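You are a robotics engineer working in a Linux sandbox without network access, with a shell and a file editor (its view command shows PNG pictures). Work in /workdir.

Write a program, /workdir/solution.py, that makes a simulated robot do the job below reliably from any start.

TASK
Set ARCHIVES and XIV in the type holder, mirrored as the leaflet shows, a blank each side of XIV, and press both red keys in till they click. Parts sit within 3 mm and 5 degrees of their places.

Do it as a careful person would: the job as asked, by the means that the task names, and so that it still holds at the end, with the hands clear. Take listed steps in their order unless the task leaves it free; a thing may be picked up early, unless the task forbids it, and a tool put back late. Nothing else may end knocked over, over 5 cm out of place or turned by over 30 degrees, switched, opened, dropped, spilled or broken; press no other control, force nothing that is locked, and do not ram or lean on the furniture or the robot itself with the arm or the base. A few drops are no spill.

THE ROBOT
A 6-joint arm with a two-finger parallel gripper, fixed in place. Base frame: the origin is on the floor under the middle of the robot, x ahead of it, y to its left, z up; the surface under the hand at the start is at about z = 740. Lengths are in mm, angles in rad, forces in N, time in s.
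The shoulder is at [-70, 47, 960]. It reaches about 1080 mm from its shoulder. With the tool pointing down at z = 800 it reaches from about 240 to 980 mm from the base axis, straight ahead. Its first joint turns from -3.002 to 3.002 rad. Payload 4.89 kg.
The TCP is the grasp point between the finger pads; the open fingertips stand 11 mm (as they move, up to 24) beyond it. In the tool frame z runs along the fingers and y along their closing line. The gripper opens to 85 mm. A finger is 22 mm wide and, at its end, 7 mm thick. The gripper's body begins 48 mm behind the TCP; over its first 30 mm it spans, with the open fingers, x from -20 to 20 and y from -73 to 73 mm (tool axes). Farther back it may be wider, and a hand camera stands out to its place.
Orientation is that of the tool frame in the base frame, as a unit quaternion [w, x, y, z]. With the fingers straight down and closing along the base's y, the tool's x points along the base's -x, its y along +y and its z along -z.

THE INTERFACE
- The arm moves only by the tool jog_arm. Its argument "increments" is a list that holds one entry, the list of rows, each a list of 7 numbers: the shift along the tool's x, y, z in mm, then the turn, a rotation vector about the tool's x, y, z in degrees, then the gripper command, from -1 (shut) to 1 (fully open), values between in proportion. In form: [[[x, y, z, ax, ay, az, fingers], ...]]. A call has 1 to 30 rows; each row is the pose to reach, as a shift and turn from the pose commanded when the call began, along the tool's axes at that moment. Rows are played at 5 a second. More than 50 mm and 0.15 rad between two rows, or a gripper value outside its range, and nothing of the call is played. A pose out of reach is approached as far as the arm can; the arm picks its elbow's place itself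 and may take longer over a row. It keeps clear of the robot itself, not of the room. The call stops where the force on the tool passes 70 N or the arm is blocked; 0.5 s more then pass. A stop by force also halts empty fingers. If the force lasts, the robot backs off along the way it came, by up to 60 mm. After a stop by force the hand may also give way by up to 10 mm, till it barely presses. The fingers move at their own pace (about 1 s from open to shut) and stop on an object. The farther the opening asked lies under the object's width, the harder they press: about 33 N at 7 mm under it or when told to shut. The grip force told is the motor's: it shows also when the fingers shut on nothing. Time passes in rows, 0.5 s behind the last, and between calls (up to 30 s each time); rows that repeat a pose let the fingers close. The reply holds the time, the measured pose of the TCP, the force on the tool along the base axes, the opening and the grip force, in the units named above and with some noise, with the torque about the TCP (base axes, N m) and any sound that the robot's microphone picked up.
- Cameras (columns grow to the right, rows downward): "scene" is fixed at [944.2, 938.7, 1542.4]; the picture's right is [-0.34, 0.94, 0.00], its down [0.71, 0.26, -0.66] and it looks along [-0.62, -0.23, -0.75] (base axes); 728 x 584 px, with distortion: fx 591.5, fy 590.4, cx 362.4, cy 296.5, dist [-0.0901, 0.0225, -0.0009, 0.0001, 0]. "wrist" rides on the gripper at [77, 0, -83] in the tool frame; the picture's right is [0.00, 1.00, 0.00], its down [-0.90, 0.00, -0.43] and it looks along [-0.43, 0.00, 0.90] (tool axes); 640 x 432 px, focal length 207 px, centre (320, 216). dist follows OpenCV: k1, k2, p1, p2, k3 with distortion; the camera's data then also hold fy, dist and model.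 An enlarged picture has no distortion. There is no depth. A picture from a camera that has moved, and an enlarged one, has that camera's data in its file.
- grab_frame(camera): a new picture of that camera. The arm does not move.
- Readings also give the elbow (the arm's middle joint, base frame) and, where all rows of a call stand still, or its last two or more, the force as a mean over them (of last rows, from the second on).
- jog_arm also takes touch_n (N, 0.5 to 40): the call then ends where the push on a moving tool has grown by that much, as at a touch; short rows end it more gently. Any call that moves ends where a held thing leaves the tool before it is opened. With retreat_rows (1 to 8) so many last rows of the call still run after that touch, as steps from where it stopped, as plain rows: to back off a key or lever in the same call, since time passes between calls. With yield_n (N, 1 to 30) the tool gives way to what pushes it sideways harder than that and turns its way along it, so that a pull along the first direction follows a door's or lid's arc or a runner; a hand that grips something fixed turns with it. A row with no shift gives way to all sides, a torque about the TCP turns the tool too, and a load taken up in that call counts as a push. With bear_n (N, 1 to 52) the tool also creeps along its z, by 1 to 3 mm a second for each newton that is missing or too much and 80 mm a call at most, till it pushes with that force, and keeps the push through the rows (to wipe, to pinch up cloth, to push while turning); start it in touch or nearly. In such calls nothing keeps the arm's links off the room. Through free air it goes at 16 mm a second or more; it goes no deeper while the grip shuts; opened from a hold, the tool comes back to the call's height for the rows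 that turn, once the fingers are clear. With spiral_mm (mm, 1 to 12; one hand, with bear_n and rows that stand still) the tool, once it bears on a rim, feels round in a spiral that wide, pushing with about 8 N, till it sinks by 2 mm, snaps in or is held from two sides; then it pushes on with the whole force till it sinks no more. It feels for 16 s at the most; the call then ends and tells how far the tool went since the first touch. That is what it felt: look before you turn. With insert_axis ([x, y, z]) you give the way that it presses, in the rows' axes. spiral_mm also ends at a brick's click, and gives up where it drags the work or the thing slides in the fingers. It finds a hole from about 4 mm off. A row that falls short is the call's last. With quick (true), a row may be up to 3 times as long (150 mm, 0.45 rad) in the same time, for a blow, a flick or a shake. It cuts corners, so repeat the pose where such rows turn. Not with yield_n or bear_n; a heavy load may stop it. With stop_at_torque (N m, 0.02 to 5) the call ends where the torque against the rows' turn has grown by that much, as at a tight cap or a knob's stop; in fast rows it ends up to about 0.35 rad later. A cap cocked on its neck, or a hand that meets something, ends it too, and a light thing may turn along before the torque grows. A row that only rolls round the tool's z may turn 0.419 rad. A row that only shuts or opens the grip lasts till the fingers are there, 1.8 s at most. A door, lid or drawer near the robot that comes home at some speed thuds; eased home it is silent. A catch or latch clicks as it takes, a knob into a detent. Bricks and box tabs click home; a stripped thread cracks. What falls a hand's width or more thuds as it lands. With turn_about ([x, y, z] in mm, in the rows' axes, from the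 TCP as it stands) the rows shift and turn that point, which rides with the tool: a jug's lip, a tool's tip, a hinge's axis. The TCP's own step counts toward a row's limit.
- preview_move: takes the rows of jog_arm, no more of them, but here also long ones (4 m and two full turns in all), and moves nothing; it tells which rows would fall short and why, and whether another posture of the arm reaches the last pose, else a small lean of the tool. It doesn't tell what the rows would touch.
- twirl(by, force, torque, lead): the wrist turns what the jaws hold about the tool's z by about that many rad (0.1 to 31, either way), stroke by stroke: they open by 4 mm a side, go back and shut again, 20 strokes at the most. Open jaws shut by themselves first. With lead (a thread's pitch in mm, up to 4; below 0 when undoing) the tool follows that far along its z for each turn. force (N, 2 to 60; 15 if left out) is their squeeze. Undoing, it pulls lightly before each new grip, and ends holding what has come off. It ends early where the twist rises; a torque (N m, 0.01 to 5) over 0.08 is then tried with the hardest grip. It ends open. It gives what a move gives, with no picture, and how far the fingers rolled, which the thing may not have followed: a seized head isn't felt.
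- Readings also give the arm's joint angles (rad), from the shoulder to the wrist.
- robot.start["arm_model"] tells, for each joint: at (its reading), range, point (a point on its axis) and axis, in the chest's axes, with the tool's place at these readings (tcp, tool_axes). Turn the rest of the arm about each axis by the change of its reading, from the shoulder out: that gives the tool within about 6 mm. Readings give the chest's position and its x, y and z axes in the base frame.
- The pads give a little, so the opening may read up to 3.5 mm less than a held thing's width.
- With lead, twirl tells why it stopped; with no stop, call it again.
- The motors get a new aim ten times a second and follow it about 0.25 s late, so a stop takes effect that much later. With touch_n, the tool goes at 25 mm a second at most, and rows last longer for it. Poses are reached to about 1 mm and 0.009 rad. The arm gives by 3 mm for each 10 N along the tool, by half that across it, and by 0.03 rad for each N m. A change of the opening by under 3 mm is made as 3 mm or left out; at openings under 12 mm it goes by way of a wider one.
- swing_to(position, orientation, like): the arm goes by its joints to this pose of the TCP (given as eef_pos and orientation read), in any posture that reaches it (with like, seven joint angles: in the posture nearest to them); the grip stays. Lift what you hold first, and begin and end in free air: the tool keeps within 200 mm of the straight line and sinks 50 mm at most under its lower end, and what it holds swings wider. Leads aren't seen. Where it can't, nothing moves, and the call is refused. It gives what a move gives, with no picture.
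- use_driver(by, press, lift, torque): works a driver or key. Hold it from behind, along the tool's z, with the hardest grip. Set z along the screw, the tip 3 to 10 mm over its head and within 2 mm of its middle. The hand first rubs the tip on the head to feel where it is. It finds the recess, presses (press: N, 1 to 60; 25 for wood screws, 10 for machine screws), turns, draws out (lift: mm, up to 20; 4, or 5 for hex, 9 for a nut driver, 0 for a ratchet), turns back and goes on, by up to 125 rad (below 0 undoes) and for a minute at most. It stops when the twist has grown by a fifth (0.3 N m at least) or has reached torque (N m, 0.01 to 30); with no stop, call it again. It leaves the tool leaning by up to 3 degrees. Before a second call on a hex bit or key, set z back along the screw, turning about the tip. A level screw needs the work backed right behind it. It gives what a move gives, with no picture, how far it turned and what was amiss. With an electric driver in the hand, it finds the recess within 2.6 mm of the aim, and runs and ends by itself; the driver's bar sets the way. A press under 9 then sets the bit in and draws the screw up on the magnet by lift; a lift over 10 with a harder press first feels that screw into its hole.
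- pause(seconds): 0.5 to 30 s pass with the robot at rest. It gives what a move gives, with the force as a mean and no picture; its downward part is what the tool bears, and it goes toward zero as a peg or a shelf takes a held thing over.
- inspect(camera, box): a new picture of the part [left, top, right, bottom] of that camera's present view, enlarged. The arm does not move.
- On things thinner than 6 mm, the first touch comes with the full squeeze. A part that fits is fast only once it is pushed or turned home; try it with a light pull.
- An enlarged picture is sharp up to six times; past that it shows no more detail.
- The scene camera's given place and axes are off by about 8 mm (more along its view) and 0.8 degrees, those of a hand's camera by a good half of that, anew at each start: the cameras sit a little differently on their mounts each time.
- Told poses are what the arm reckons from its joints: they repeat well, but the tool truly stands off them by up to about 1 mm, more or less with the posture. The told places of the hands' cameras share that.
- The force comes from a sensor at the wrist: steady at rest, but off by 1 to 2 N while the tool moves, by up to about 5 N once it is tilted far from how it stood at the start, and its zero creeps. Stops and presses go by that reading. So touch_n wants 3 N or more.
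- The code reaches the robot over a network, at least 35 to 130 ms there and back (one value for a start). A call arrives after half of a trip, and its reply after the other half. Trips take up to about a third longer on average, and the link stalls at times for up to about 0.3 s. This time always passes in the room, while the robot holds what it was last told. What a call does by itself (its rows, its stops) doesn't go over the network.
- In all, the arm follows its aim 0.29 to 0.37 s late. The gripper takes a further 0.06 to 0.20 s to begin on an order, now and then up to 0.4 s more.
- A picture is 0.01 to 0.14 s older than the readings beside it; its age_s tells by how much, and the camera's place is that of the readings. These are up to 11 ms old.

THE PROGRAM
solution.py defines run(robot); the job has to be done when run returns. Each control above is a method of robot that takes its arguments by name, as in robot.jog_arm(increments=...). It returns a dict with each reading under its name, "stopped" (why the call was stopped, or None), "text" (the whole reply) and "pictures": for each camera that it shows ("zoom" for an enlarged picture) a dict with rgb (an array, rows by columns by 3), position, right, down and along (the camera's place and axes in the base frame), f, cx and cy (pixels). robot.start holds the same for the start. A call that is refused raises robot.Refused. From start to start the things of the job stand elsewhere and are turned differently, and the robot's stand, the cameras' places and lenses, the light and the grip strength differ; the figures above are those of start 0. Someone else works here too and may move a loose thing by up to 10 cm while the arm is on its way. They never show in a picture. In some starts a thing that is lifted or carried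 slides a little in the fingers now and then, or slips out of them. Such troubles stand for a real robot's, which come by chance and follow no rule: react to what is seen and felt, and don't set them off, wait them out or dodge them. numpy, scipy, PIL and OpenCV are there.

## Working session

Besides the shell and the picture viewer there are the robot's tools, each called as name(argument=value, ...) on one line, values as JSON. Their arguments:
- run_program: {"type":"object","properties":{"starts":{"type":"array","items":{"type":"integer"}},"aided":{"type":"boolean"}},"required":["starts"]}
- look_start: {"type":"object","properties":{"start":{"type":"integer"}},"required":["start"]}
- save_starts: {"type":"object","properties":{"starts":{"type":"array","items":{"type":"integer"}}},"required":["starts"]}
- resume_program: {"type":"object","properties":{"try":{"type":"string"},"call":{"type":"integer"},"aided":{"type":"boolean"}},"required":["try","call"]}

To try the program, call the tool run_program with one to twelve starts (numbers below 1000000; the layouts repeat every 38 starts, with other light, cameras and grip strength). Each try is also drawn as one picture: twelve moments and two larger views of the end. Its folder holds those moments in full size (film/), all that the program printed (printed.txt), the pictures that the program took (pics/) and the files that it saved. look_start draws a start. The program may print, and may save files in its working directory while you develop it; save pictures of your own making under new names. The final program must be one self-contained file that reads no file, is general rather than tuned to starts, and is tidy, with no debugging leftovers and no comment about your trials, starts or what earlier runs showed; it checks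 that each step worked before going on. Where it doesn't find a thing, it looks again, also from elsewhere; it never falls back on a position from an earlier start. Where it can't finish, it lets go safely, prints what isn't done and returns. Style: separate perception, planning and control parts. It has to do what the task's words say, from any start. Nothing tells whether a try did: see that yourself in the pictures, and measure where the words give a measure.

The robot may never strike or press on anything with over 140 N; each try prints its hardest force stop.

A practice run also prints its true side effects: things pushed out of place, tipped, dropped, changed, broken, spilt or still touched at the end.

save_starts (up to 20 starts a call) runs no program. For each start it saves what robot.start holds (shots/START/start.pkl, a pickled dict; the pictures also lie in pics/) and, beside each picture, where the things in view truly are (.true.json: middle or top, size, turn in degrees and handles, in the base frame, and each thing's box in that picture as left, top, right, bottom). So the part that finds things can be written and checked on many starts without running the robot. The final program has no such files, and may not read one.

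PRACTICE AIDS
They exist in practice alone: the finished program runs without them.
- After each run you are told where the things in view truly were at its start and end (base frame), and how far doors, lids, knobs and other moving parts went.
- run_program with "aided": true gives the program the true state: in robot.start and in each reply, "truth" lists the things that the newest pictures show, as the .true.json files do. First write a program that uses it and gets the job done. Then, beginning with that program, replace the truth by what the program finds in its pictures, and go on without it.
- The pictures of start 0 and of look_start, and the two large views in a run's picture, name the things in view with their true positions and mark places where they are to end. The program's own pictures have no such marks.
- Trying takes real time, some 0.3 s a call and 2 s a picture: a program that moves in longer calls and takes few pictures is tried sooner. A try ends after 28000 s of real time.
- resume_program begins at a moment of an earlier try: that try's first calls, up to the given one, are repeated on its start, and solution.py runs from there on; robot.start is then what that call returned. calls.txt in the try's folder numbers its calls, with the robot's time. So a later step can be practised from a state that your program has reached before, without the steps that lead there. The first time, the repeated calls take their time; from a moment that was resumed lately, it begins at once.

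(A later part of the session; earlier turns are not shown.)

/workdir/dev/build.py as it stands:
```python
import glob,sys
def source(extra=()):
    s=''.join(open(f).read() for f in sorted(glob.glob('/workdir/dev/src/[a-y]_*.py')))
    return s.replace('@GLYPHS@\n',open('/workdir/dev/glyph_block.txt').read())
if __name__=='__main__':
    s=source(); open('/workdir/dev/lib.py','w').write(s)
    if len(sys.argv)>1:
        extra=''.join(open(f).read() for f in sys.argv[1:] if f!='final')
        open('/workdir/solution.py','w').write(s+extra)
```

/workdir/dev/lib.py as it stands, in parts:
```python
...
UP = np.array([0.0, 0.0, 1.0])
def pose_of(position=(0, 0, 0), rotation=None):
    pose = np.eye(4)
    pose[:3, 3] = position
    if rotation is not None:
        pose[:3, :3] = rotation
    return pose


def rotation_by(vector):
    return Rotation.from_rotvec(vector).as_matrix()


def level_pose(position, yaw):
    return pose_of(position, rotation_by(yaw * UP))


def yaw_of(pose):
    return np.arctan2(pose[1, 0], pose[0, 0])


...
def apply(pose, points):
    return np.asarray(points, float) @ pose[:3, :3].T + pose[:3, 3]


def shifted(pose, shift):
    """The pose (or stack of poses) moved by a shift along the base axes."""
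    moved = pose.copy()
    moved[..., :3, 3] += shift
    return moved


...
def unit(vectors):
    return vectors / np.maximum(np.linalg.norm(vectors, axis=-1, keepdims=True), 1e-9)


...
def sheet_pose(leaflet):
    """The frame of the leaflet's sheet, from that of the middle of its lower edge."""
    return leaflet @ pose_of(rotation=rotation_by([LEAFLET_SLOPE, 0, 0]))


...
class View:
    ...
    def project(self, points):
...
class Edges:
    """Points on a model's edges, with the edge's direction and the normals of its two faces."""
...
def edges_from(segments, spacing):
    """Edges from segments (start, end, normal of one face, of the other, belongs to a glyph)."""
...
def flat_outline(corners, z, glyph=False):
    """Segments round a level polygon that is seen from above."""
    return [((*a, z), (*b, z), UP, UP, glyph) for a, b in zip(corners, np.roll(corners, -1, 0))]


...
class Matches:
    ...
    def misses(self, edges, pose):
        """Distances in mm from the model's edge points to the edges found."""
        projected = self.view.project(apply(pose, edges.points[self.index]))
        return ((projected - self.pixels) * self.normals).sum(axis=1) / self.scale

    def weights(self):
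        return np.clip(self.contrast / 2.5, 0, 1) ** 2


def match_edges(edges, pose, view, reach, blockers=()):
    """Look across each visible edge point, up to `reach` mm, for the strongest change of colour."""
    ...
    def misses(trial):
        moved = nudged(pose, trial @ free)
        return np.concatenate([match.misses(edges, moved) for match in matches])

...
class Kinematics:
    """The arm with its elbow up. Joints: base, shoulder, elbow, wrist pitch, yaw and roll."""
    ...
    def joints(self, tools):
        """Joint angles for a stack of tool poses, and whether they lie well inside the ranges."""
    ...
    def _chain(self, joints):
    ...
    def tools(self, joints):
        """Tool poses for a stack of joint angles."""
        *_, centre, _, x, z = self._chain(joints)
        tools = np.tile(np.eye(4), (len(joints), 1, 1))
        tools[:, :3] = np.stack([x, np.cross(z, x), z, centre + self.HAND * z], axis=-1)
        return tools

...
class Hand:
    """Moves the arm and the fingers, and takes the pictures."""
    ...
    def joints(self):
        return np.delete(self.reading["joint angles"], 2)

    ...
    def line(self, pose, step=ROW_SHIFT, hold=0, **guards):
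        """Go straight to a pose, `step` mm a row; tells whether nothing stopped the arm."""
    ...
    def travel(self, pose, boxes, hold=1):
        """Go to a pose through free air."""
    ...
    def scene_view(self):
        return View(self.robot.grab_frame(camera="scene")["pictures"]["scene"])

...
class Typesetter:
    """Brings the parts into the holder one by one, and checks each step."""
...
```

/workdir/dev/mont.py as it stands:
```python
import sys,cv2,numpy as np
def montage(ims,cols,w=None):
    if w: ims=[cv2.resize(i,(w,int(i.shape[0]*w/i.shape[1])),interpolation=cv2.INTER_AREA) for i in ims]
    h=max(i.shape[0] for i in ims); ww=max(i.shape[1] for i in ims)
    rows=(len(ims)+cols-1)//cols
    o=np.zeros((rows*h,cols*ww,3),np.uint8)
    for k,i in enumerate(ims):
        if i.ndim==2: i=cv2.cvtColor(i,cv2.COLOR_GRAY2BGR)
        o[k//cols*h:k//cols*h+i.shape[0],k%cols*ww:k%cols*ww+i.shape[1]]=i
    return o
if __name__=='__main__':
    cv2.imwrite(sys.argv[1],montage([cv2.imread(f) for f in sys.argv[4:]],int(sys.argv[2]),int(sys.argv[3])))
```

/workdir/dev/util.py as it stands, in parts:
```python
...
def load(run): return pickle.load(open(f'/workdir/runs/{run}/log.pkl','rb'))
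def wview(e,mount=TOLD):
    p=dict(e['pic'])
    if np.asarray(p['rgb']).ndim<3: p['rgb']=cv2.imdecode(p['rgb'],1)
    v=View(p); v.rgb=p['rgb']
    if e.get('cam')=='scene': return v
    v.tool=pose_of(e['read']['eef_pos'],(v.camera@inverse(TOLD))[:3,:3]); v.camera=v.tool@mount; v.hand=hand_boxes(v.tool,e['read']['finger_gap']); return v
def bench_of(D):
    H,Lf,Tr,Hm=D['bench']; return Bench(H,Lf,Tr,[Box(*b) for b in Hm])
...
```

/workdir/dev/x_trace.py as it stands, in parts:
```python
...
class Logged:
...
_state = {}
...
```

View /workdir/dev/m.png

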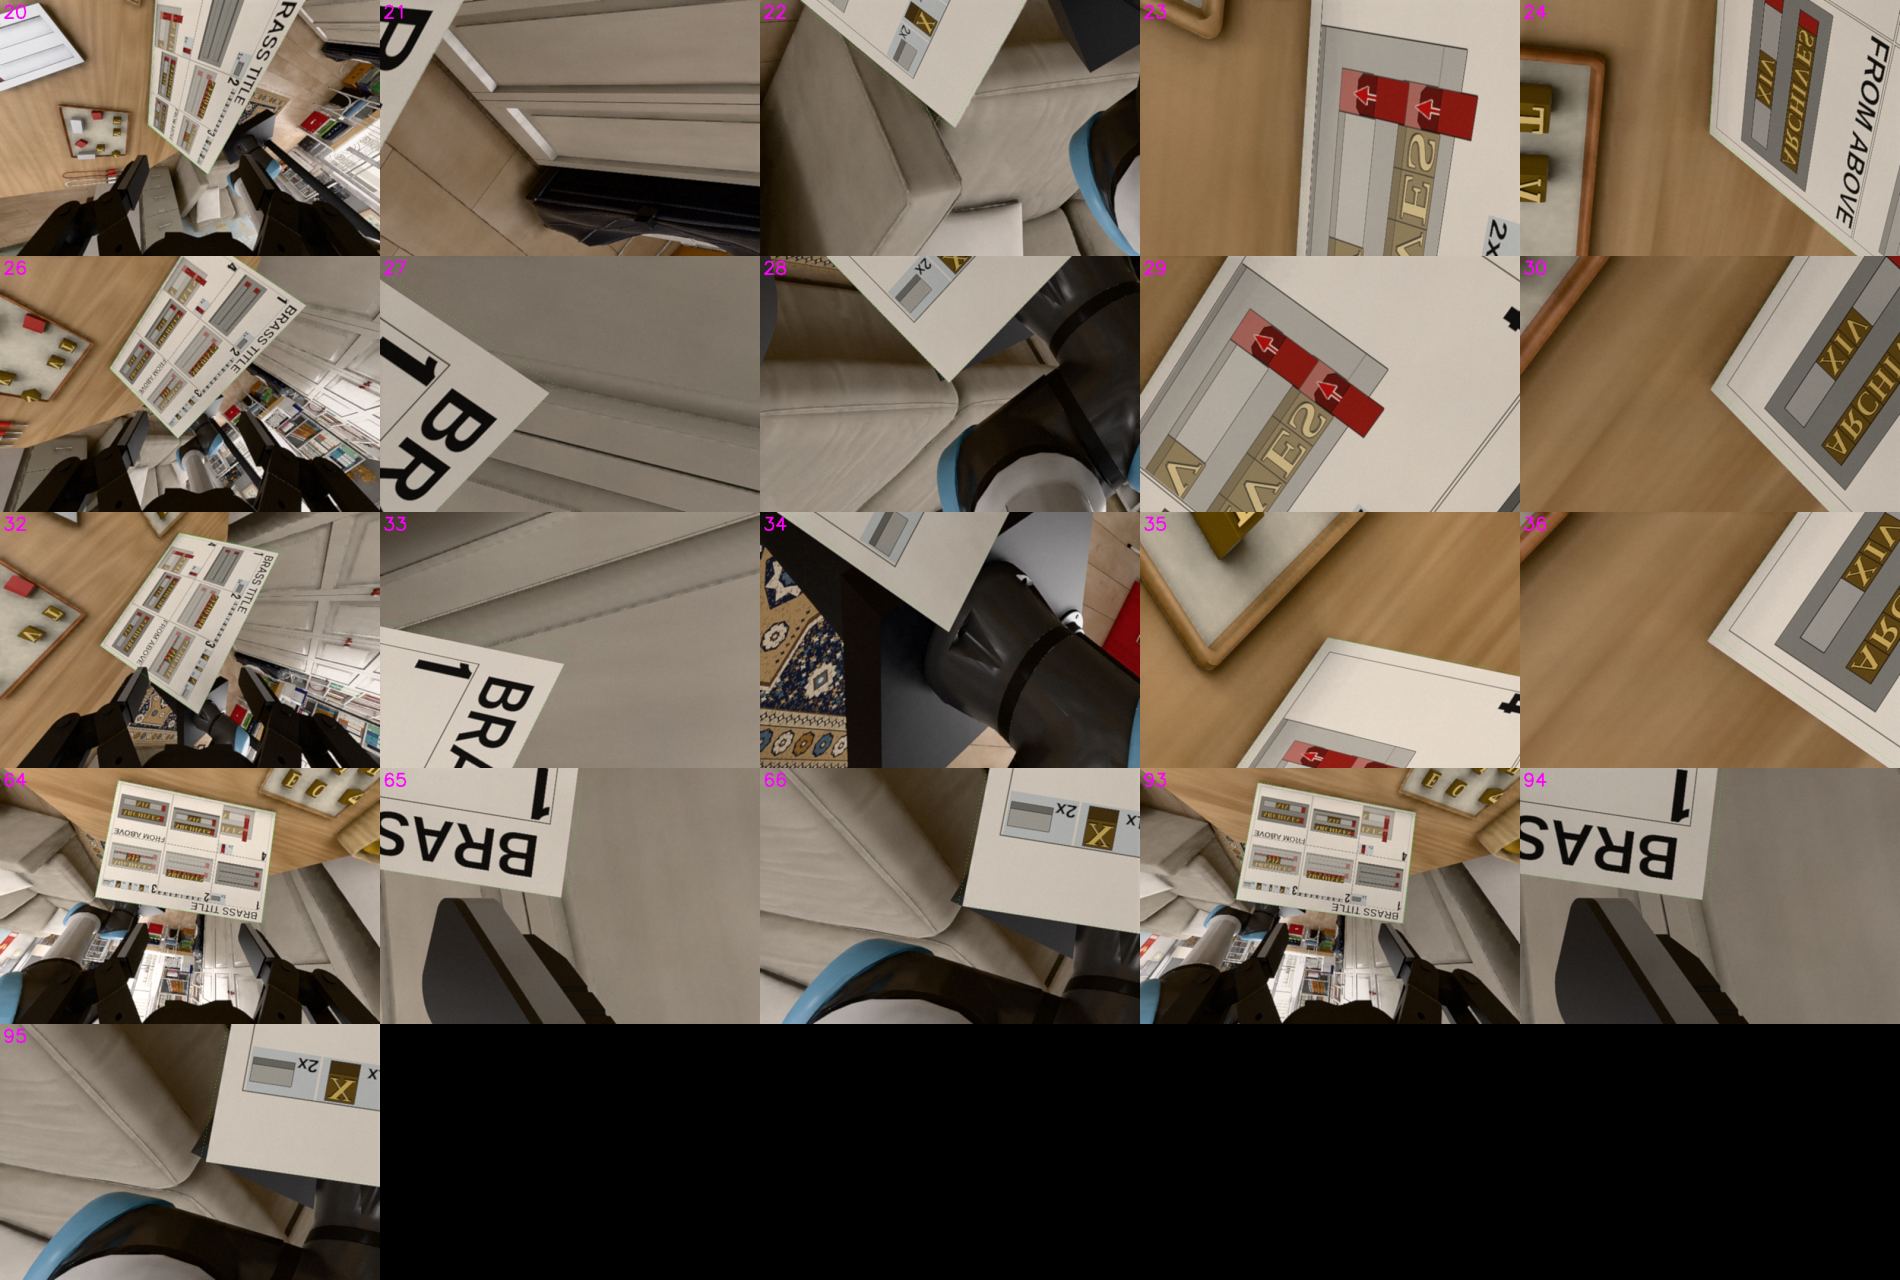

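```bash
cd /workdir/dev && cat > t_leaf4.py <<'E'
from util import *
D=load(sys.argv[1]); b=bench_of(D)
L=[e for e in D['log'] if e['tag'].startswith('leaf')]
groups=[L[:15]]+[L[i:i+3] for i in range(15,len(L),3)]
def model(p):
    x,y,yaw,slope,w,lo,hi=p
    S=level_pose((x,y,740),np.radians(yaw))@pose_of(rotation=rotation_by([np.radians(slope),0,0]))
    return S,np.array([(-w/2,lo),(w/2,lo),(w/2,hi),(-w/2,hi)])
def edges(c):
    E=edges_from(flat_outline(np.array([(-210,6),(210,6),(210,306),(-210,306.)]),0),2.0)
    P=E.points.copy(); P[:,0]*=c[1,0]/210; P[:,1]=c[0,1]+(P[:,1]-6)/300*(c[2,1]-c[0,1]); return Edges(P,E.along,E.faces,E.glyph)
p=np.array([*b.leaflet[:2,3],np.degrees(yaw_of(b.leaflet)),61,420,6,306]); print(p)
for gi,g in enumerate(groups):
    V=[wview(e,D['mount']) for e in g]; free=7 if gi==0 else 3
    for reach in ((6,4,3,2,1) if gi==0 else (20,12,8,5,3,2,1)):
        S,c=model(p); M=[m for v in V if (m:=match_edges(edges(c),S,v,reach))]
        def f(q):
            S,c=model(np.r_[q,p[free:]]); E=edges(c); return np.concatenate([m.misses(E,S)*m.weights()*min(m.scale,2) for m in M])
        r=optimize.least_squares(f,p[:free],loss='cauchy',f_scale=reach/2); p[:free]=r.x
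    S,c=model(p); print(g[0]['n'],p,'med',np.median(abs(r.fun)).round(2),'top',apply(S,[(*c[2],0),(*c[3],0)]).ravel())
S=sheet_pose(b.leaflet); print('model top',apply(S,[(210,310,0),(-210,310,0)]).ravel(), D['base'])
E
python3 t_leaf4.py 014_start22; python3 t_leaf4.py 014_start4; grep -n -B3 -A1 "leant" ../runs/014_start22/trace.txt | head -30 | cut -c1-200
```

```text
[671.74 232.85 140.33  61.   420.     6.   306.  ]
20 [670.27 234.87 140.59  60.15 422.17   5.21 307.06] med 0.27 top [ 410.17  250.81 1006.33  736.34  -17.21 1006.33]
64 [670.2  234.49 140.74  60.15 422.17   5.21 307.06] med 0.14 top [ 410.06  249.75 1006.33  736.94  -17.41 1006.33]
93 [669.67 234.41 140.85  60.15 422.17   5.21 307.06] med 0.15 top [ 409.5   249.16 1006.33  736.9   -17.37 1006.33]
model top [ 414.16  251.24 1011.13  737.43  -16.9  1011.13] [ 60.   -0.1 960. ]
[346.09 566.54 179.1   61.   420.     6.   306.  ]
20 [343.38 568.15 179.61  60.09 421.91   5.42 307.15] med 0.23 top [ 131.39  416.45 1006.25  553.29  413.58 1006.25]
54 [346.71 571.27 181.47  60.09 421.91   5.42 307.15] med 0.15 top [ 139.75  412.77 1006.25  561.52  423.58 1006.25]
69 [352.03 569.77 181.36  60.09 421.91   5.42 307.15] med 0.21 top [ 144.77  411.66 1006.25  566.56  421.68 1006.25]
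77 [353.71 569.48 180.97  60.09 421.91   5.42 307.15] med 0.17 top [ 145.37  412.81 1006.25  567.22  419.92 1006.25]
model top [ 133.76  419.57 1011.13  553.71  412.98 1011.13] [ 60.1  -0.1 959.9]
12-      #10 pic 4
13-      #11 t=25 rows=11  pos=[826.5, 343.1, 885.4] F=[0.0, 0.8, -1.0] gap=85.2  
14-      #12 pic 5
15:      #13 t=28 rows=7  pos=[891.3, 407.9, 831.9] F=[0.2, 0.0, -1.3] gap=85.2  the upper arm leant on something, up to 14 N
16-      #14 pic 6
17:      #15 t=33 rows=23  pos=[741.6, 508.4, 884.9] F=[0.2, 0.0, 0.6] gap=85.2  the upper arm leant on something, up to 7 N
18-      #16 pic 7
--
84-         err(tool) d=[-0.5   0.03  0.07] r=[0.  0.1 0. ]
85-      #60 t=109 rows=2  pos=[911.8, 492.3, 870.5] F=[-1.4, 1.0, -0.5] gap=85.2  
86-         err(tool) d=[ 0.51 -0.24 -0.14] r=[-0.1  0.1  0.1]
87:      #61 t=110 rows=2  pos=[911.5, 492.5, 869.6] F=[-1.0, 1.9, -0.3] gap=85.2  the forearm leant on something, up to 10 N
88-         err(tool) d=[-0.54  0.67 -0.65] r=[-0.2 -0.4 -0.1]
89:RESULT fore-a CONTACT at model -7.0 22 [ 93.43 318.75  30.76] [np.float64(0.387), np.float64(1.216), np.float64(0.995), np.float64(3.377), np.float64(1.571), np.float64(0.497)] ['the forearm leant 
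90:      #62 t=114 rows=14  pos=[916.4, 493.9, 997.3] F=[-2.0, 1.6, -0.5] gap=85.2  the forearm leant on something, up to 9 N
91-         err(tool) d=[ 0.33 -0.44  1.3 ] r=[ 0.3 -0.1  0.3]
--
138-         err(tool) d=[ 0.37  0.3  -0.31] r=[ 0.2 -0.2 -0.2]
139-      #89 t=150 rows=2  pos=[934.4, 444.5, 897.5] F=[-2.7, 1.2, -0.5] gap=85.2  
140-         err(tool) d=[-1.25 -0.56  0.28] r=[0.2 0.  0.4]
141:      #90 t=151 rows=2  pos=[933.2, 445.9, 894.6] F=[-2.3, 1.3, -0.5] gap=85.2  the forearm leant on something, up to 4 N
142-         err(tool) d=[0.36 0.52 0.13] r=[-0.2  0.2  0.2]
143:RESULT fore-b CONTACT at model -6.9 23 [ 63.84 322.71  29.5 ] [np.float64(0.333), np.float64(1.18), np.float64(1.023), np.float64(3.398), np.float64(1.564), np.float64(0.503)] ['the forearm leant 
144:      #91 t=154 rows=14  pos=[933.7, 446.1, 1020.2] F=[-2.3, 1.3, -0.4] gap=85.2  the forearm leant on something, up to 4 N
145-         err(tool) d=[ 0.62  0.4  -0.53] r=[ 0.   0.2 -0.1]
```

```bash
cd /workdir && ls runs/014_start4/film runs/014_start22/film; grep -E "^ +#(3[7-9]|4[0-9]|5[0-2]|5[7-9]|6[0-7]|7[2-5]) t" runs/014_start4/trace.txt | cut -c1-150; cd runs/014_start4/film && python3 ../../../dev/mont.py ../../../dev/m.png 3 640 $(ls | tail -n 7 | head -n 6)
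```

```text
runs/014_start22/film:
00_0s.png
01_6s.png
02_22s.png
03_33s.png
04_46s.png
05_86s.png
06_91s.png
07_102s.png
08_114s.png
09_131s.png
10_146s.png
11_159s.png

runs/014_start4/film:
00_0s.png
01_6s.png
02_22s.png
03_28s.png
04_40s.png
05_70s.png
06_81s.png
07_95s.png
08_107s.png
09_113s.png
10_129s.png
11_140s.png
      #37 t=70 rows=22  pos=[611.5, 781.9, 1058.8] F=[-0.8, 0.0, 0.0] gap=85.1  
      #38 t=73 rows=11  pos=[830.5, 706.5, 1118.1] F=[-1.2, 0.3, 0.7] gap=85.1  
      #39 t=75 rows=8  pos=[836.4, 710.2, 1048.7] F=[-1.2, 0.0, 1.1] gap=85.1  
      #40 t=76 rows=2  pos=[837.1, 711.2, 1046.7] F=[-1.4, -0.2, 0.9] gap=85.1  
      #41 t=78 rows=2  pos=[837.9, 710.4, 1043.3] F=[-1.5, 0.0, 0.9] gap=85.1  
      #42 t=79 rows=2  pos=[836.8, 710.2, 1042.5] F=[-1.3, -0.4, 0.9] gap=85.1  
      #43 t=80 rows=2  pos=[837.7, 710.9, 1039.7] F=[-1.4, 0.2, 1.1] gap=85.1  
      #44 t=81 rows=2  pos=[837.7, 711.0, 1036.6] F=[-1.5, 0.1, 1.0] gap=85.1  
      #45 t=82 rows=2  pos=[836.9, 711.5, 1034.7] F=[-1.3, -0.1, 1.2] gap=85.1  
      #46 t=84 rows=2  pos=[838.1, 710.6, 1031.2] F=[-1.7, 0.0, 0.9] gap=85.1  
      #47 t=85 rows=2  pos=[837.6, 710.9, 1029.2] F=[-1.7, -0.5, 0.9] gap=85.1  
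      #48 t=86 rows=2  pos=[837.9, 711.6, 1024.2] F=[-1.6, -0.1, 1.4] gap=85.1  
      #49 t=87 rows=2  pos=[838.7, 710.8, 1021.2] F=[-1.6, -0.2, 0.9] gap=85.1  
      #50 t=88 rows=2  pos=[837.7, 711.5, 1014.6] F=[-1.5, 0.3, 1.1] gap=85.1  
      #51 t=90 rows=3  pos=[836.3, 710.4, 938.8] F=[-1.4, -0.1, 0.7] gap=85.1  the upper arm leant on something, up to 64 N | hardest press of base, t
      #52 t=95 rows=20  pos=[831.6, 705.1, 1119.1] F=[-1.4, -0.4, 0.4] gap=85.1  hardest press of base, trunk or arm so far: 62 N
      #57 t=105 rows=20  pos=[569.7, 914.1, 1061.6] F=[-1.6, -0.3, 0.4] gap=85.1  hardest press of base, trunk or arm so far: 62 N
      #58 t=107 rows=8  pos=[572.8, 920.7, 991.7] F=[-1.3, -0.3, 0.6] gap=85.1  hardest press of base, trunk or arm so far: 62 N
      #59 t=108 rows=2  pos=[572.4, 920.5, 990.6] F=[-1.8, 0.1, 0.6] gap=85.1  hardest press of base, trunk or arm so far: 62 N
      #60 t=110 rows=2  pos=[573.2, 921.4, 989.4] F=[-1.9, -0.2, 0.2] gap=85.1  hardest press of base, trunk or arm so far: 62 N
      #61 t=111 rows=2  pos=[574.1, 920.9, 987.4] F=[-2.0, 0.1, 0.5] gap=85.1  hardest press of base, trunk or arm so far: 62 N
      #62 t=112 rows=2  pos=[572.3, 920.3, 985.7] F=[-1.9, -0.2, 0.7] gap=85.1  hardest press of base, trunk or arm so far: 62 N
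      #63 t=113 rows=2  pos=[572.8, 921.1, 983.6] F=[-1.6, 0.0, 1.0] gap=85.1  hardest press of base, trunk or arm so far: 62 N
      #64 t=114 rows=2  pos=[572.9, 920.8, 982.4] F=[-1.4, -0.3, 0.7] gap=85.1  hardest press of base, trunk or arm so far: 62 N
      #65 t=116 rows=2  pos=[573.7, 921.0, 981.2] F=[-1.5, 0.0, 0.7] gap=85.1  hardest press of base, trunk or arm so far: 62 N
      #66 t=117 rows=2  pos=[574.0, 920.9, 980.5] F=[-1.5, -0.3, 0.7] gap=85.1  the forearm leant on something, up to 7 N | hardest press of base, tru
      #67 t=120 rows=10  pos=[568.1, 915.3, 1060.9] F=[-1.7, 0.0, 0.3] gap=85.1  the forearm leant on something, up to 7 N | hardest press of base, tr
      #72 t=129 rows=17  pos=[636.8, 754.3, 927.0] F=[-0.8, -0.3, 0.2] gap=85.1  hardest press of base, trunk or arm so far: 62 N
      #73 t=132 rows=8  pos=[642.4, 763.6, 882.8] F=[-0.9, -0.5, 0.2] gap=85.1  the forearm leant on something, up to 68 N | hardest press of base, tr
      #74 t=134 rows=2  pos=[643.9, 770.0, 896.9] F=[-1.1, -0.2, -0.2] gap=85.1 stopped in row 2: the arm was blocked (forearm on something outside); 
      #75 t=135 rows=5  pos=[636.5, 757.0, 927.1] F=[-1.1, -0.3, 0.1] gap=85.1  the forearm leant on something, up to 15 N | hardest press of base, tr
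```

View /workdir/dev/m.png

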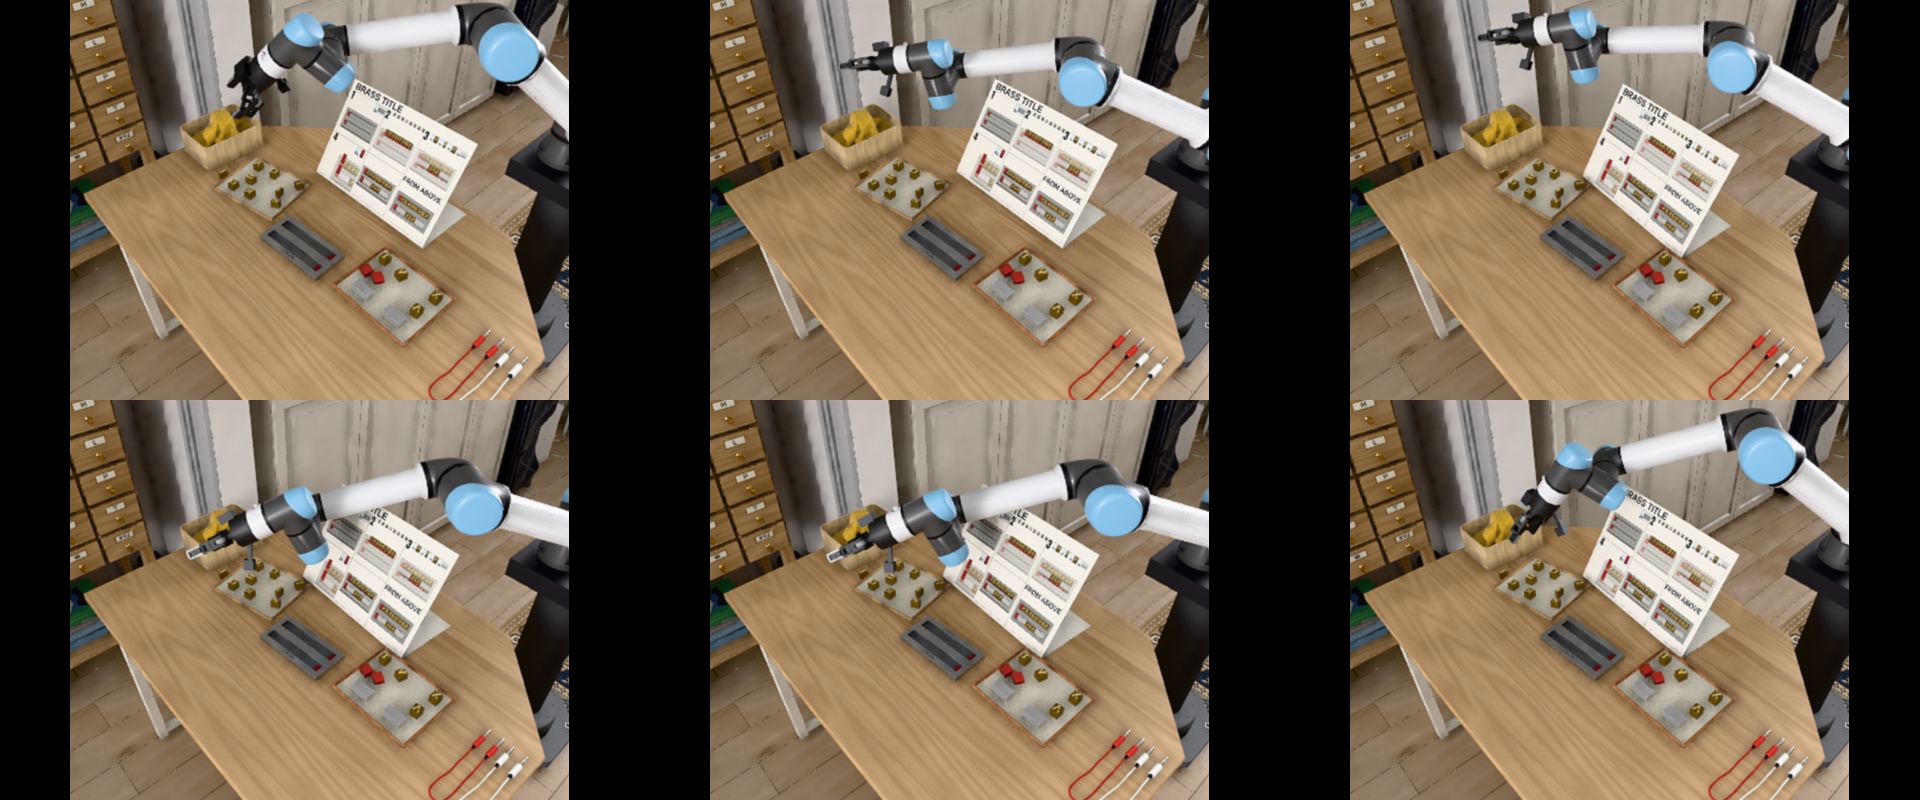

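```bash
cd /workdir/runs/014_start22/film && grep -E "^ +#(4[6-9]|5[0-9]|6[0-1]|6[7-9]|7[0-9]|8[0-9]) t" ../trace.txt | cut -c1-60 | awk 'NR%4==1'; python3 - <<'E'
import cv2,numpy as np
ims=[cv2.imread(f) for f in ('00_0s.png','07_102s.png','10_146s.png','11_159s.png')]
print(ims[0].shape)
out=[]
for i in ims[1:]:
    a=cv2.cvtColor(ims[0],cv2.COLOR_BGR2GRAY); b=cv2.cvtColor(i,cv2.COLOR_BGR2GRAY); out.append(np.dstack([a,b,b]))
cv2.imwrite('/workdir/dev/m.png',np.hstack(out))
E
```

```text
      #46 t=93 rows=2  pos=[914.5, 493.6, 900.6] F=[-2.4, 1.
      #50 t=98 rows=2  pos=[914.5, 492.7, 891.5] F=[-2.3, 1.
      #54 t=102 rows=2  pos=[914.0, 493.0, 884.3] F=[-1.9, 2
      #58 t=107 rows=2  pos=[912.6, 492.4, 875.7] F=[-2.1, 2
      #67 t=124 rows=20  pos=[934.5, 445.7, 1019.9] F=[-2.0,
      #71 t=130 rows=2  pos=[936.2, 446.7, 934.6] F=[-2.1, 1
      #75 t=134 rows=2  pos=[935.3, 445.9, 927.1] F=[-2.1, 1
      #79 t=138 rows=2  pos=[935.0, 445.5, 917.2] F=[-1.7, 2
      #83 t=143 rows=2  pos=[934.7, 444.9, 908.2] F=[-2.2, 1
      #87 t=147 rows=2  pos=[934.1, 445.9, 900.0] F=[-2.5, 1
(400, 640, 3)
```

View /workdir/dev/m.png

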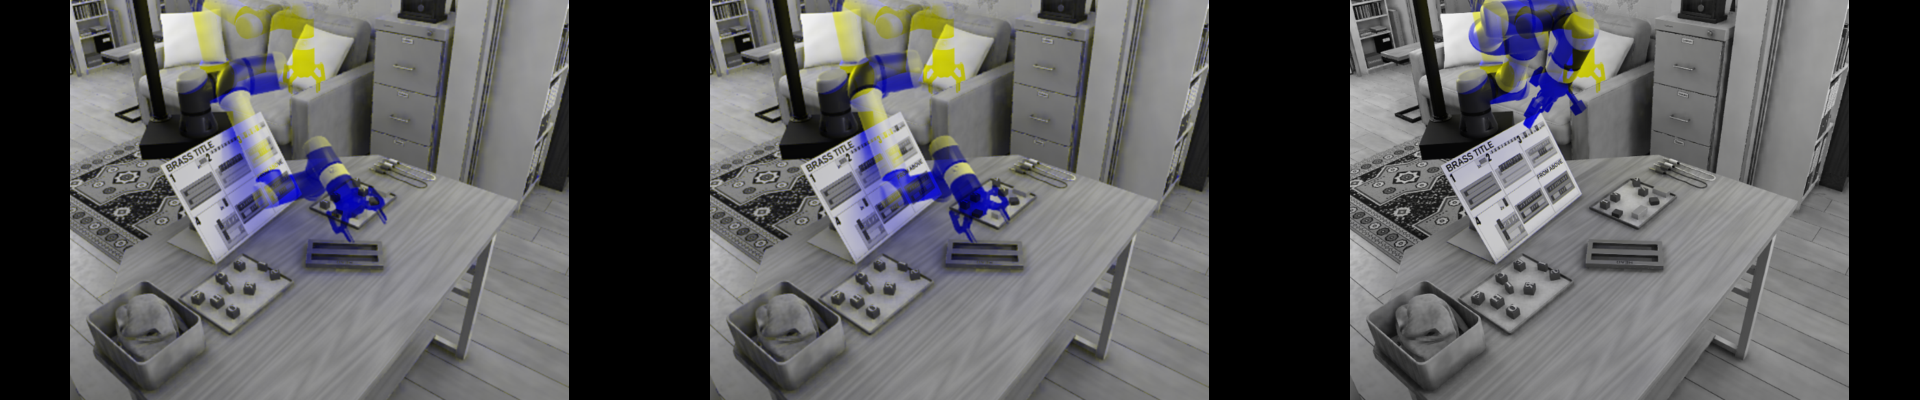

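```bash
cd /workdir/dev && cat > t_leaf5.py <<'E'
from util import *
arm=Kinematics([60,0,960])
def top(x,y,yaw):
    S=level_pose((x,y,740),np.radians(yaw))@pose_of(rotation=rotation_by([np.radians(60.1),0,0]))
    return S,apply(S,np.column_stack([np.linspace(-210.5,210.5,422),np.full(422,306.5),np.zeros(422)]))
def rel(name,q,L):
    q=np.array(q,float); S,P=top(*L); side,elbow,wrist,centre,link,x,z=[a[0] for a in arm._chain(q[None])]
    s=name
    for nm,a,b,off in (('UPPER',arm.base,elbow,138),('FORE',elbow,wrist,7)):
        u=unit(b-a); n=np.cross(u,side); n*=np.sign(n[2]); d=P-a-off*side; c=np.column_stack([d@u,d@side,d@n]); Ln=np.linalg.norm(b-a)
        r=np.sqrt(np.maximum(np.maximum(-c[:,0],c[:,0]-Ln),0)**2+c[:,1]**2+c[:,2]**2); k=r.argmin()
        s+=f'\n    {nm} r={r[k]:.1f} at along {c[k,0]:.0f} side {c[k,1]:.0f} n {c[k,2]:.0f} sheetx {k-210}; '
        for sd in (-60,-30,30,60):
            j=abs(c[:,1]-sd).argmin(); s+=f' ({c[j,0]:.0f},{c[j,1]:.0f},{c[j,2]:.0f})'
    print(s)
rel('4 fore-a C',[0.934,1.262,0.564,2.967,1.567,.5],(346.71,571.27,181.47))
q=np.array([0.785,1.049,0.873,2.536,1.576,.506]); print(arm.tools(q[None])[0,:3,3])
rel('4 fore-b after',q,(352.03,569.77,181.36)); q2=q+np.array([0,1,0,1,0,0])*0.016; print(arm.tools(q2[None])[0,:3,3]); rel('4 fore-b C',q2,(352.03,569.77,181.36))
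rel('22 fore-a C',[0.387,1.216,0.995,3.377,1.571,.5],(670.27,234.87,140.59))
rel('22 fore-b C',[0.333,1.18,1.023,3.398,1.571,.5],(670.2,234.49,140.74))
D=load('014_start22')
for e in D['log'][4:9]: rel('22 pic #%d'%e['n'],np.delete(e['read']['joint angles'],2),(670.27,234.87,140.59)); print(e['read']['joint angles'],e['read']['elbow'])
E
python3 t_leaf5.py; grep -n "leant" ../runs/012_start1/printed.txt | cut -c1-250
```

```text
4 fore-a C
    UPPER r=79.9 at along 394 side 19 n -78 sheetx 180;  (453,-60,-96) (430,-30,-89) (386,30,-75) (376,43,-72)
    FORE r=51.8 at along 136 side -10 n -51 sheetx -23;  (174,-60,-41) (151,-30,-47) (106,30,-59) (83,60,-65)
[643.62 770.81 896.8 ]
4 fore-b after
    UPPER r=163.4 at along 343 side 76 n -145 sheetx 186;  (467,-60,-216) (440,-30,-200) (385,30,-169) (358,60,-153)
    FORE r=76.1 at along 287 side -25 n -72 sheetx -151;  (321,-60,-59) (292,-30,-70) (233,30,-92) (203,60,-103)
[644.43 771.61 885.  ]
4 fore-b C
    UPPER r=158.4 at along 349 side 72 n -141 sheetx 180;  (470,-60,-208) (443,-30,-193) (388,30,-163) (360,60,-147)
    FORE r=67.7 at along 282 side -24 n -63 sheetx -149;  (317,-60,-50) (288,-30,-61) (229,30,-84) (199,60,-95)
22 fore-a C
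    UPPER r=109.7 at along 409 side -38 n -103 sheetx 211;  (420,-60,-107) (409,-38,-103) (409,-38,-103) (409,-38,-103)
    FORE r=37.5 at along 123 side -11 n -36 sheetx 93;  (144,-60,-20) (131,-30,-30) (105,30,-49) (92,60,-59)
22 fore-b C
    UPPER r=116.2 at along 399 side -17 n -115 sheetx 211;  (424,-60,-125) (406,-30,-118) (399,-17,-115) (399,-17,-115)
    FORE r=38.0 at along 148 side -13 n -36 sheetx 62;  (171,-60,-18) (156,-30,-30) (127,30,-51) (112,60,-62)
22 pic #10
    UPPER r=200.7 at along 359 side -0 n -201 sheetx 211;  (391,-60,-224) (375,-30,-212) (359,-0,-201) (359,-0,-201)
    FORE r=127.2 at along 234 side -31 n -123 sheetx 17;  (252,-60,-116) (233,-30,-124) (196,30,-139) (177,60,-146)
[0.295, 0.949, 0.0, 1.005, 2.051, 1.478, 2.398] [389.1, 107.0, 1207.0]
22 pic #12
    UPPER r=193.3 at along 351 side 29 n -191 sheetx 211;  (408,-60,-231) (389,-30,-218) (351,29,-191) (351,29,-191)
    FORE r=159.4 at along 227 side -24 n -158 sheetx -22;  (255,-60,-152) (232,-30,-157) (186,30,-166) (164,60,-170)
[0.222, 0.958, 0.0, 0.808, 1.728, 1.436, 1.267] [397.7, 83.0, 1205.0]
22 pic #14
    UPPER r=81.0 at along 398 side 13 n -80 sheetx 211;  (448,-60,-96) (428,-30,-89) (398,13,-80) (398,13,-80)
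    FORE r=77.3 at along 110 side -4 n -77 sheetx 29;  (150,-60,-74) (129,-30,-76) (86,30,-79) (64,60,-80)
[0.262, 1.26, 0.0, 0.377, 1.691, 1.382, 0.775] [449.0, 110.9, 1090.0]
22 pic #16
    UPPER r=214.7 at along 386 side -97 n -192 sheetx 211;  (386,-97,-192) (386,-97,-192) (386,-97,-192) (386,-97,-192)
    FORE r=166.1 at along 116 side -11 n -166 sheetx 163;  (134,-60,-163) (123,-30,-165) (101,30,-168) (99,34,-169)
[0.524, 1.004, 0.0, 0.731, 1.731, 1.712, -1.571] [367.0, 185.1, 1188.9]
22 pic #18
    UPPER r=182.7 at along 393 side -71 n -169 sheetx 211;  (393,-71,-169) (393,-71,-169) (393,-71,-169) (393,-71,-169)
    FORE r=132.8 at along 130 side -16 n -132 sheetx 127;  (149,-60,-126) (136,-30,-130) (110,30,-137) (98,60,-141)
[0.463, 1.059, 0.0, 0.789, 1.925, 1.688, -2.155] [388.0, 171.9, 1167.8]
687:      #352 t=619 rows=12 {'touch_n': 4} pos=[334.3, 862.9, 802.0] F=[0.3, -0.7, 0.4] gap=0.0 stopped in row 12: the force on the tool changed by as much as was asked; the commanded pose now lies on the row's line, as far along as the tool got | t
689:      #353 t=621 rows=6  pos=[334.2, 863.0, 801.7] F=[-0.2, -0.8, 4.6] gap=0.0  | the upper arm leant on something, up to 8 N
691:      #354 t=623 rows=6  pos=[334.5, 863.0, 801.5] F=[0.0, -1.0, 10.2] gap=0.0  | the upper arm leant on something, up to 6 N
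693:      #355 t=625 rows=6  pos=[334.3, 862.6, 800.3] F=[-0.4, -3.2, 13.2] gap=0.0  | the upper arm leant on something, up to 6 N | heard: snap
695:      #356 t=627 rows=6  pos=[334.3, 862.6, 800.3] F=[-0.8, -3.8, 18.5] gap=0.0  | the upper arm leant on something, up to 6 N
697:      #357 t=629 rows=6  pos=[334.3, 862.7, 800.2] F=[-1.2, -5.0, 23.5] gap=0.0  | the upper arm leant on something, up to 5 N
699:      #358 t=631 rows=6  pos=[334.3, 862.6, 800.2] F=[-0.3, -3.9, 29.1] gap=0.0  | the upper arm leant on something, up to 5 N
709:      #363 t=640 rows=3  pos=[334.5, 861.9, 813.7] F=[0.0, -0.5, 0.0] gap=0.0  | the upper arm leant on something, up to 5 N
712:      #364 t=642 rows=6  pos=[289.4, 842.6, 828.9] F=[0.5, -0.3, -0.4] gap=0.0  | the upper arm leant on something, up to 8 N
```

```bash
cd /workdir && cat > dev/x_leaf2.py <<'E'

def run(robot):
    hand = Hand(robot); _state['setter'] = st = Typesetter(hand); arm = hand.arm
    down = np.array([0, 1, 0, 1, 0, 0.])
    four = abs(robot.start['eef_pos'][1]) > 0 and any('holder' in t['name'] and t['centre'][0] < 500 for t in robot.start['truth'])
    Q = [[0.785, 1.06, 0.873, 2.536, 1.576, .5], [0.934, 1.262, 0.564, 2.967, 1.567, .5], [1.25, 1.1, 0.873, 2.536, 1.576, .5]] if four else [[0.262, 1.26, 0.377, 1.691, 1.382, .775], [0.1, 1.3, 0.377, 1.731, 1.382, .775]]
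    hand.line(shifted(hand.tool, 150 * UP))
    for q in np.array(Q):
        q = q - 0.25 * down
        hand.travel(arm.tools(q[None])[0], [])
        q = q + 0.17 * down; hand.line(arm.tools(q[None])[0], step=10, hold=1)
        for i in range(50):
            q = q + 0.004 * down
            hand.line(arm.tools(q[None])[0], hold=1)
            if 'leant' in hand.reading['text'] or hand.reading['stopped']: break
        print('RESULT', i, hand.joints.round(3), hand.reading['elbow'], [l for l in hand.reading['text'].splitlines() if 'leant' in l])
        v = hand.scene_view(); side, elbow, wrist, *_ = arm._chain(hand.joints[None]); c = v.project(elbow[0] * .6 + wrist[0] * .4) + (0, 20)
        c = np.clip(c, (150, 120), v.size - (150, 120))
        robot.inspect(camera='scene', box=[int(c[0] - 150), int(c[1] - 120), int(c[0] + 150), int(c[1] + 120)])
        hand.line(arm.tools((q - 0.25 * down)[None])[0], step=20, hold=1)
_run = run
def run(robot):
    import sys, io
    robot = _state['robot'] = Logged(robot); out = sys.stdout; sys.stdout = buf = io.StringIO()
    try: _run(robot)
    except Exception: traceback.print_exc(file=sys.stdout)
    sys.stdout = out; open('trace.txt', 'w').write(buf.getvalue())
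    print('\n'.join(l for l in buf.getvalue().splitlines() if 'RESULT' in l or 'Error' in l or 'leant' in l))
E
python3 dev/build.py dev/x_trace.py dev/x_leaf2.py
```

```text
(no output)
```

run_program(starts=[4,22], aided=true)

```text
start 4: the program ran to its end; ended at 154 s after 120 calls; force stops 0; side effects: none; picture: runs/015_start4/film.png
truly, at the start (base frame, mm): type holder middle [343.0, 801.0, 749.0], turned 4.0 degrees; letter a type middle [680.0, 689.0, 757.0], turned -168.0 degrees; letter r type middle [594.0, 784.0, 757.0], turned -168.0 degrees; letter c type middle [617.0, 676.0, 757.0], turned -168.0 degrees; letter h type middle [643.0, 744.0, 757.0], turned -75.0 degrees; letter i type middle [724.0, 790.0, 752.0], turned -2.0 degrees; letter v type middle [10.0, 736.0, 757.0], turned 4.0 degrees; letter e type middle [528.0, 653.0, 757.0], turned 162.0 degrees; letter s type middle [511.0, 754.0, 757.0], turned 119.0 degrees; blank spacer middle [135.0, 785.0, 755.0], turned 180.0 degrees; letter x type middle [4.0, 675.0, 757.0], turned 180.0 degrees; letter i type middle [542.0, 716.0, 757.0], turned -168.0 degrees; letter v type middle [105.0, 683.0, 757.0], turned 165.0 degrees; blank spacer middle [35.0, 785.0, 755.0], turned 180.0 degrees; red locking key middle [137.0, 731.0, 753.0], turned 161.0 degrees; red locking key middle [173.0, 734.0, 753.0], turned -21.0 degrees
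truly, at the end (base frame, mm): type holder middle [343.0, 801.0, 749.0], turned 4.0 degrees; letter a type middle [680.0, 689.0, 757.0], turned -168.0 degrees; letter r type middle [594.0, 784.0, 757.0], turned -168.0 degrees; letter c type middle [617.0, 676.0, 757.0], turned -168.0 degrees; letter h type middle [643.0, 744.0, 757.0], turned -75.0 degrees; letter i type middle [724.0, 790.0, 752.0], turned -2.0 degrees; letter v type middle [10.0, 736.0, 757.0], turned 4.0 degrees; letter e type middle [528.0, 653.0, 757.0], turned 162.0 degrees; letter s type middle [511.0, 754.0, 757.0], turned 119.0 degrees; blank spacer middle [135.0, 785.0, 755.0], turned 180.0 degrees; letter x type middle [4.0, 675.0, 757.0], turned 180.0 degrees; letter i type middle [542.0, 716.0, 757.0], turned -168.0 degrees; letter v type middle [105.0, 683.0, 757.0], turned 165.0 degrees; blank spacer middle [35.0, 785.0, 755.0], turned 180.0 degrees; red locking key middle [137.0, 731.0, 753.0], turned 161.0 degrees; red locking key middle [173.0, 734.0, 753.0], turned -21.0 degrees
      #39 t=52 rows=2  pos=[645.5, 771.6, 837.6] F=[-1.2, 0.0, 0.4] gap=85.1  the forearm leant on something, up to 5 N
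RESULT 35 [0.79 1.13 0.87 2.6  1.58 0.5 ] [325.9, 276.0, 1143.1] ['the forearm leant on something, up to 5 N']
      #62 t=82 rows=2  pos=[573.1, 920.7, 986.7] F=[-1.9, -0.4, 0.7] gap=85.1  the upper arm leant on something, up to 8 N
RESULT 17 [0.93 1.25 0.56 2.96 1.57 0.5 ] [294.0, 329.0, 1093.0] ['the upper arm leant on something, up to 8 N']
      #65 t=86 rows=11  pos=[552.5, 894.5, 1178.5] F=[-2.1, 0.1, 0.1] gap=85.1  the upper arm leant on something, up to 8 N
RESULT 49 [1.25 1.22 0.87 2.64 1.58 0.49] [178.9, 379.7, 1108.1] []

start 22: the program ran to its end; ended at 54 s after 40 calls; force stops 0; side effects: none; picture: runs/015_start22/film.png
truly, at the start (base frame, mm): type holder middle [840.0, 453.0, 749.0], turned -100.0 degrees; letter a type middle [972.0, 65.0, 757.0], turned 60.0 degrees; letter r type middle [953.0, 192.0, 757.0], turned 164.0 degrees; letter c type middle [905.0, 120.0, 757.0], turned 135.0 degrees; letter h type middle [990.0, 113.0, 757.0], turned 135.0 degrees; letter i type middle [872.0, 227.0, 757.0], turned -30.0 degrees; letter v type middle [556.0, 469.0, 757.0], turned 135.0 degrees; letter e type middle [859.0, 166.0, 757.0], turned 135.0 degrees; letter s type middle [909.0, 257.0, 757.0], turned -172.0 degrees; blank spacer middle [651.0, 530.0, 755.0], turned 135.0 degrees; letter x type middle [535.0, 565.0, 757.0], turned -44.0 degrees; letter i type middle [944.0, 141.0, 757.0], turned -59.0 degrees; letter v type middle [473.0, 554.0, 757.0], turned 92.0 degrees; blank spacer middle [540.0, 624.0, 755.0], turned 45.0 degrees; red locking key middle [643.0, 462.0, 753.0], turned 152.0 degrees; red locking key middle [591.0, 590.0, 753.0], turned 104.0 degrees
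truly, at the end (base frame, mm): type holder middle [840.0, 453.0, 749.0], turned -100.0 degrees; letter a type middle [972.0, 65.0, 757.0], turned 60.0 degrees; letter r type middle [953.0, 192.0, 757.0], turned 164.0 degrees; letter c type middle [905.0, 120.0, 757.0], turned 135.0 degrees; letter h type middle [990.0, 113.0, 757.0], turned 135.0 degrees; letter i type middle [872.0, 227.0, 757.0], turned -30.0 degrees; letter v type middle [556.0, 469.0, 757.0], turned 135.0 degrees; letter e type middle [859.0, 166.0, 757.0], turned 135.0 degrees; letter s type middle [909.0, 257.0, 757.0], turned -172.0 degrees; blank spacer middle [651.0, 530.0, 755.0], turned 135.0 degrees; letter x type middle [535.0, 565.0, 757.0], turned -44.0 degrees; letter i type middle [944.0, 141.0, 757.0], turned -59.0 degrees; letter v type middle [473.0, 554.0, 757.0], turned 92.0 degrees; blank spacer middle [540.0, 624.0, 755.0], turned 45.0 degrees; red locking key middle [643.0, 462.0, 753.0], turned 152.0 degrees; red locking key middle [591.0, 590.0, 753.0], turned 104.0 degrees
      #21 t=30 rows=2  pos=[890.7, 408.7, 839.2] F=[0.3, 1.0, -0.3] gap=85.2  the upper arm leant on something, up to 12 N
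RESULT 17 [0.26 1.26 0.35 1.66 1.38 0.78] [449.1, 111.0, 1088.9] ['the upper arm leant on something, up to 12 N']
      #24 t=33 rows=11  pos=[839.1, 394.0, 1030.1] F=[0.0, 0.5, -0.4] gap=85.2  the upper arm leant on something, up to 12 N
      #37 t=50 rows=2  pos=[946.0, 269.0, 829.2] F=[-0.3, 0.9, -0.2] gap=85.2  the upper arm leant on something, up to 11 N
RESULT 10 [0.1  1.27 0.37 1.69 1.39 0.77] [462.9, 47.8, 1087.1] ['the upper arm leant on something, up to 11 N']
      #40 t=54 rows=11  pos=[896.9, 264.7, 1022.1] F=[0.1, 0.4, -0.6] gap=85.2  the upper arm leant on something, up to 5 N
```

```bash
cd /workdir/dev && sed -i '/^rel(/d;/^q=/d;/^D=load/d;/^for e in D/d' t_leaf5.py && cat >> t_leaf5.py <<'E'
def fromelbow(el,bend):
    d=np.array(el)-arm.base; sh=np.arccos(d[2]/425); turn=np.arctan2(d[1],d[0])-np.arcsin(7/np.hypot(*d[:2])); return [turn,sh,bend,2,1.57,.5]
L4=(343.38,568.15,179.61); L22=(670.27,234.87,140.59)
rel('4b',fromelbow([325.9,276.0,1143.1],.87),L4); rel('4a upper',fromelbow([294.0,329.0,1093.0],.56),L4); rel('4c none',fromelbow([178.9,379.7,1108.1],.87),L4)
rel('22 upper',fromelbow([449.1,111.0,1088.9],.35),L22); rel('22 upper2',fromelbow([462.9,47.8,1087.1],.37),L22)
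E
python3 t_leaf5.py; ls ../runs/015_start4/pics ../runs/015_start22/pics; python3 mont.py m.png 3 640 ../runs/015_start4/pics/*zoom*.png ../runs/015_start22/pics/*zoom*.png
```

```text
4b
    UPPER r=140.4 at along 377 side 55 n -129 sheetx 140;  (479,-60,-178) (453,-30,-165) (399,30,-140) (372,60,-127)
    FORE r=41.4 at along 248 side -15 n -38 sheetx -143;  (289,-60,-20) (262,-30,-32) (208,30,-57) (181,60,-69)
4a upper
    UPPER r=84.5 at along 396 side 18 n -82 sheetx 170;  (450,-60,-100) (430,-30,-93) (388,30,-80) (373,52,-75)
    FORE r=58.2 at along 132 side -10 n -57 sheetx -27;  (167,-60,-49) (146,-30,-54) (104,30,-64) (83,60,-69)
4c none
    UPPER r=127.1 at along 408 side -75 n -103 sheetx 211;  (408,-75,-103) (408,-75,-103) (408,-75,-103) (408,-75,-103)
    FORE r=69.5 at along 87 side -11 n -69 sheetx 140;  (100,-60,-61) (92,-30,-66) (75,30,-75) (68,56,-79)
22 upper
    UPPER r=80.0 at along 398 side 14 n -79 sheetx 211;  (449,-60,-95) (428,-30,-88) (398,14,-79) (398,14,-79)
    FORE r=78.8 at along 107 side -2 n -79 sheetx 30;  (149,-60,-77) (127,-30,-78) (84,30,-80) (62,60,-81)
22 upper2
    UPPER r=87.0 at along 419 side 25 n -83 sheetx 139;  (500,-60,-109) (471,-30,-100) (414,30,-82) (385,60,-73)
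    FORE r=69.5 at along 184 side -5 n -69 sheetx -87;  (238,-60,-66) (209,-30,-68) (149,30,-72) (120,60,-74)
../runs/015_start22/pics:
000_scene.json
000_scene.png
000_wrist.json
000_wrist.png
027_scene.json
027_scene.png
028_zoom.json
028_zoom.png
046_scene.json
046_scene.png
047_zoom.json
047_zoom.png

../runs/015_start4/pics:
000_scene.json
000_scene.png
000_wrist.json
000_wrist.png
049_scene.json
049_scene.png
050_zoom.json
050_zoom.png
077_scene.json
077_scene.png
078_zoom.json
078_zoom.png
142_scene.json
142_scene.png
143_zoom.json
143_zoom.png
```

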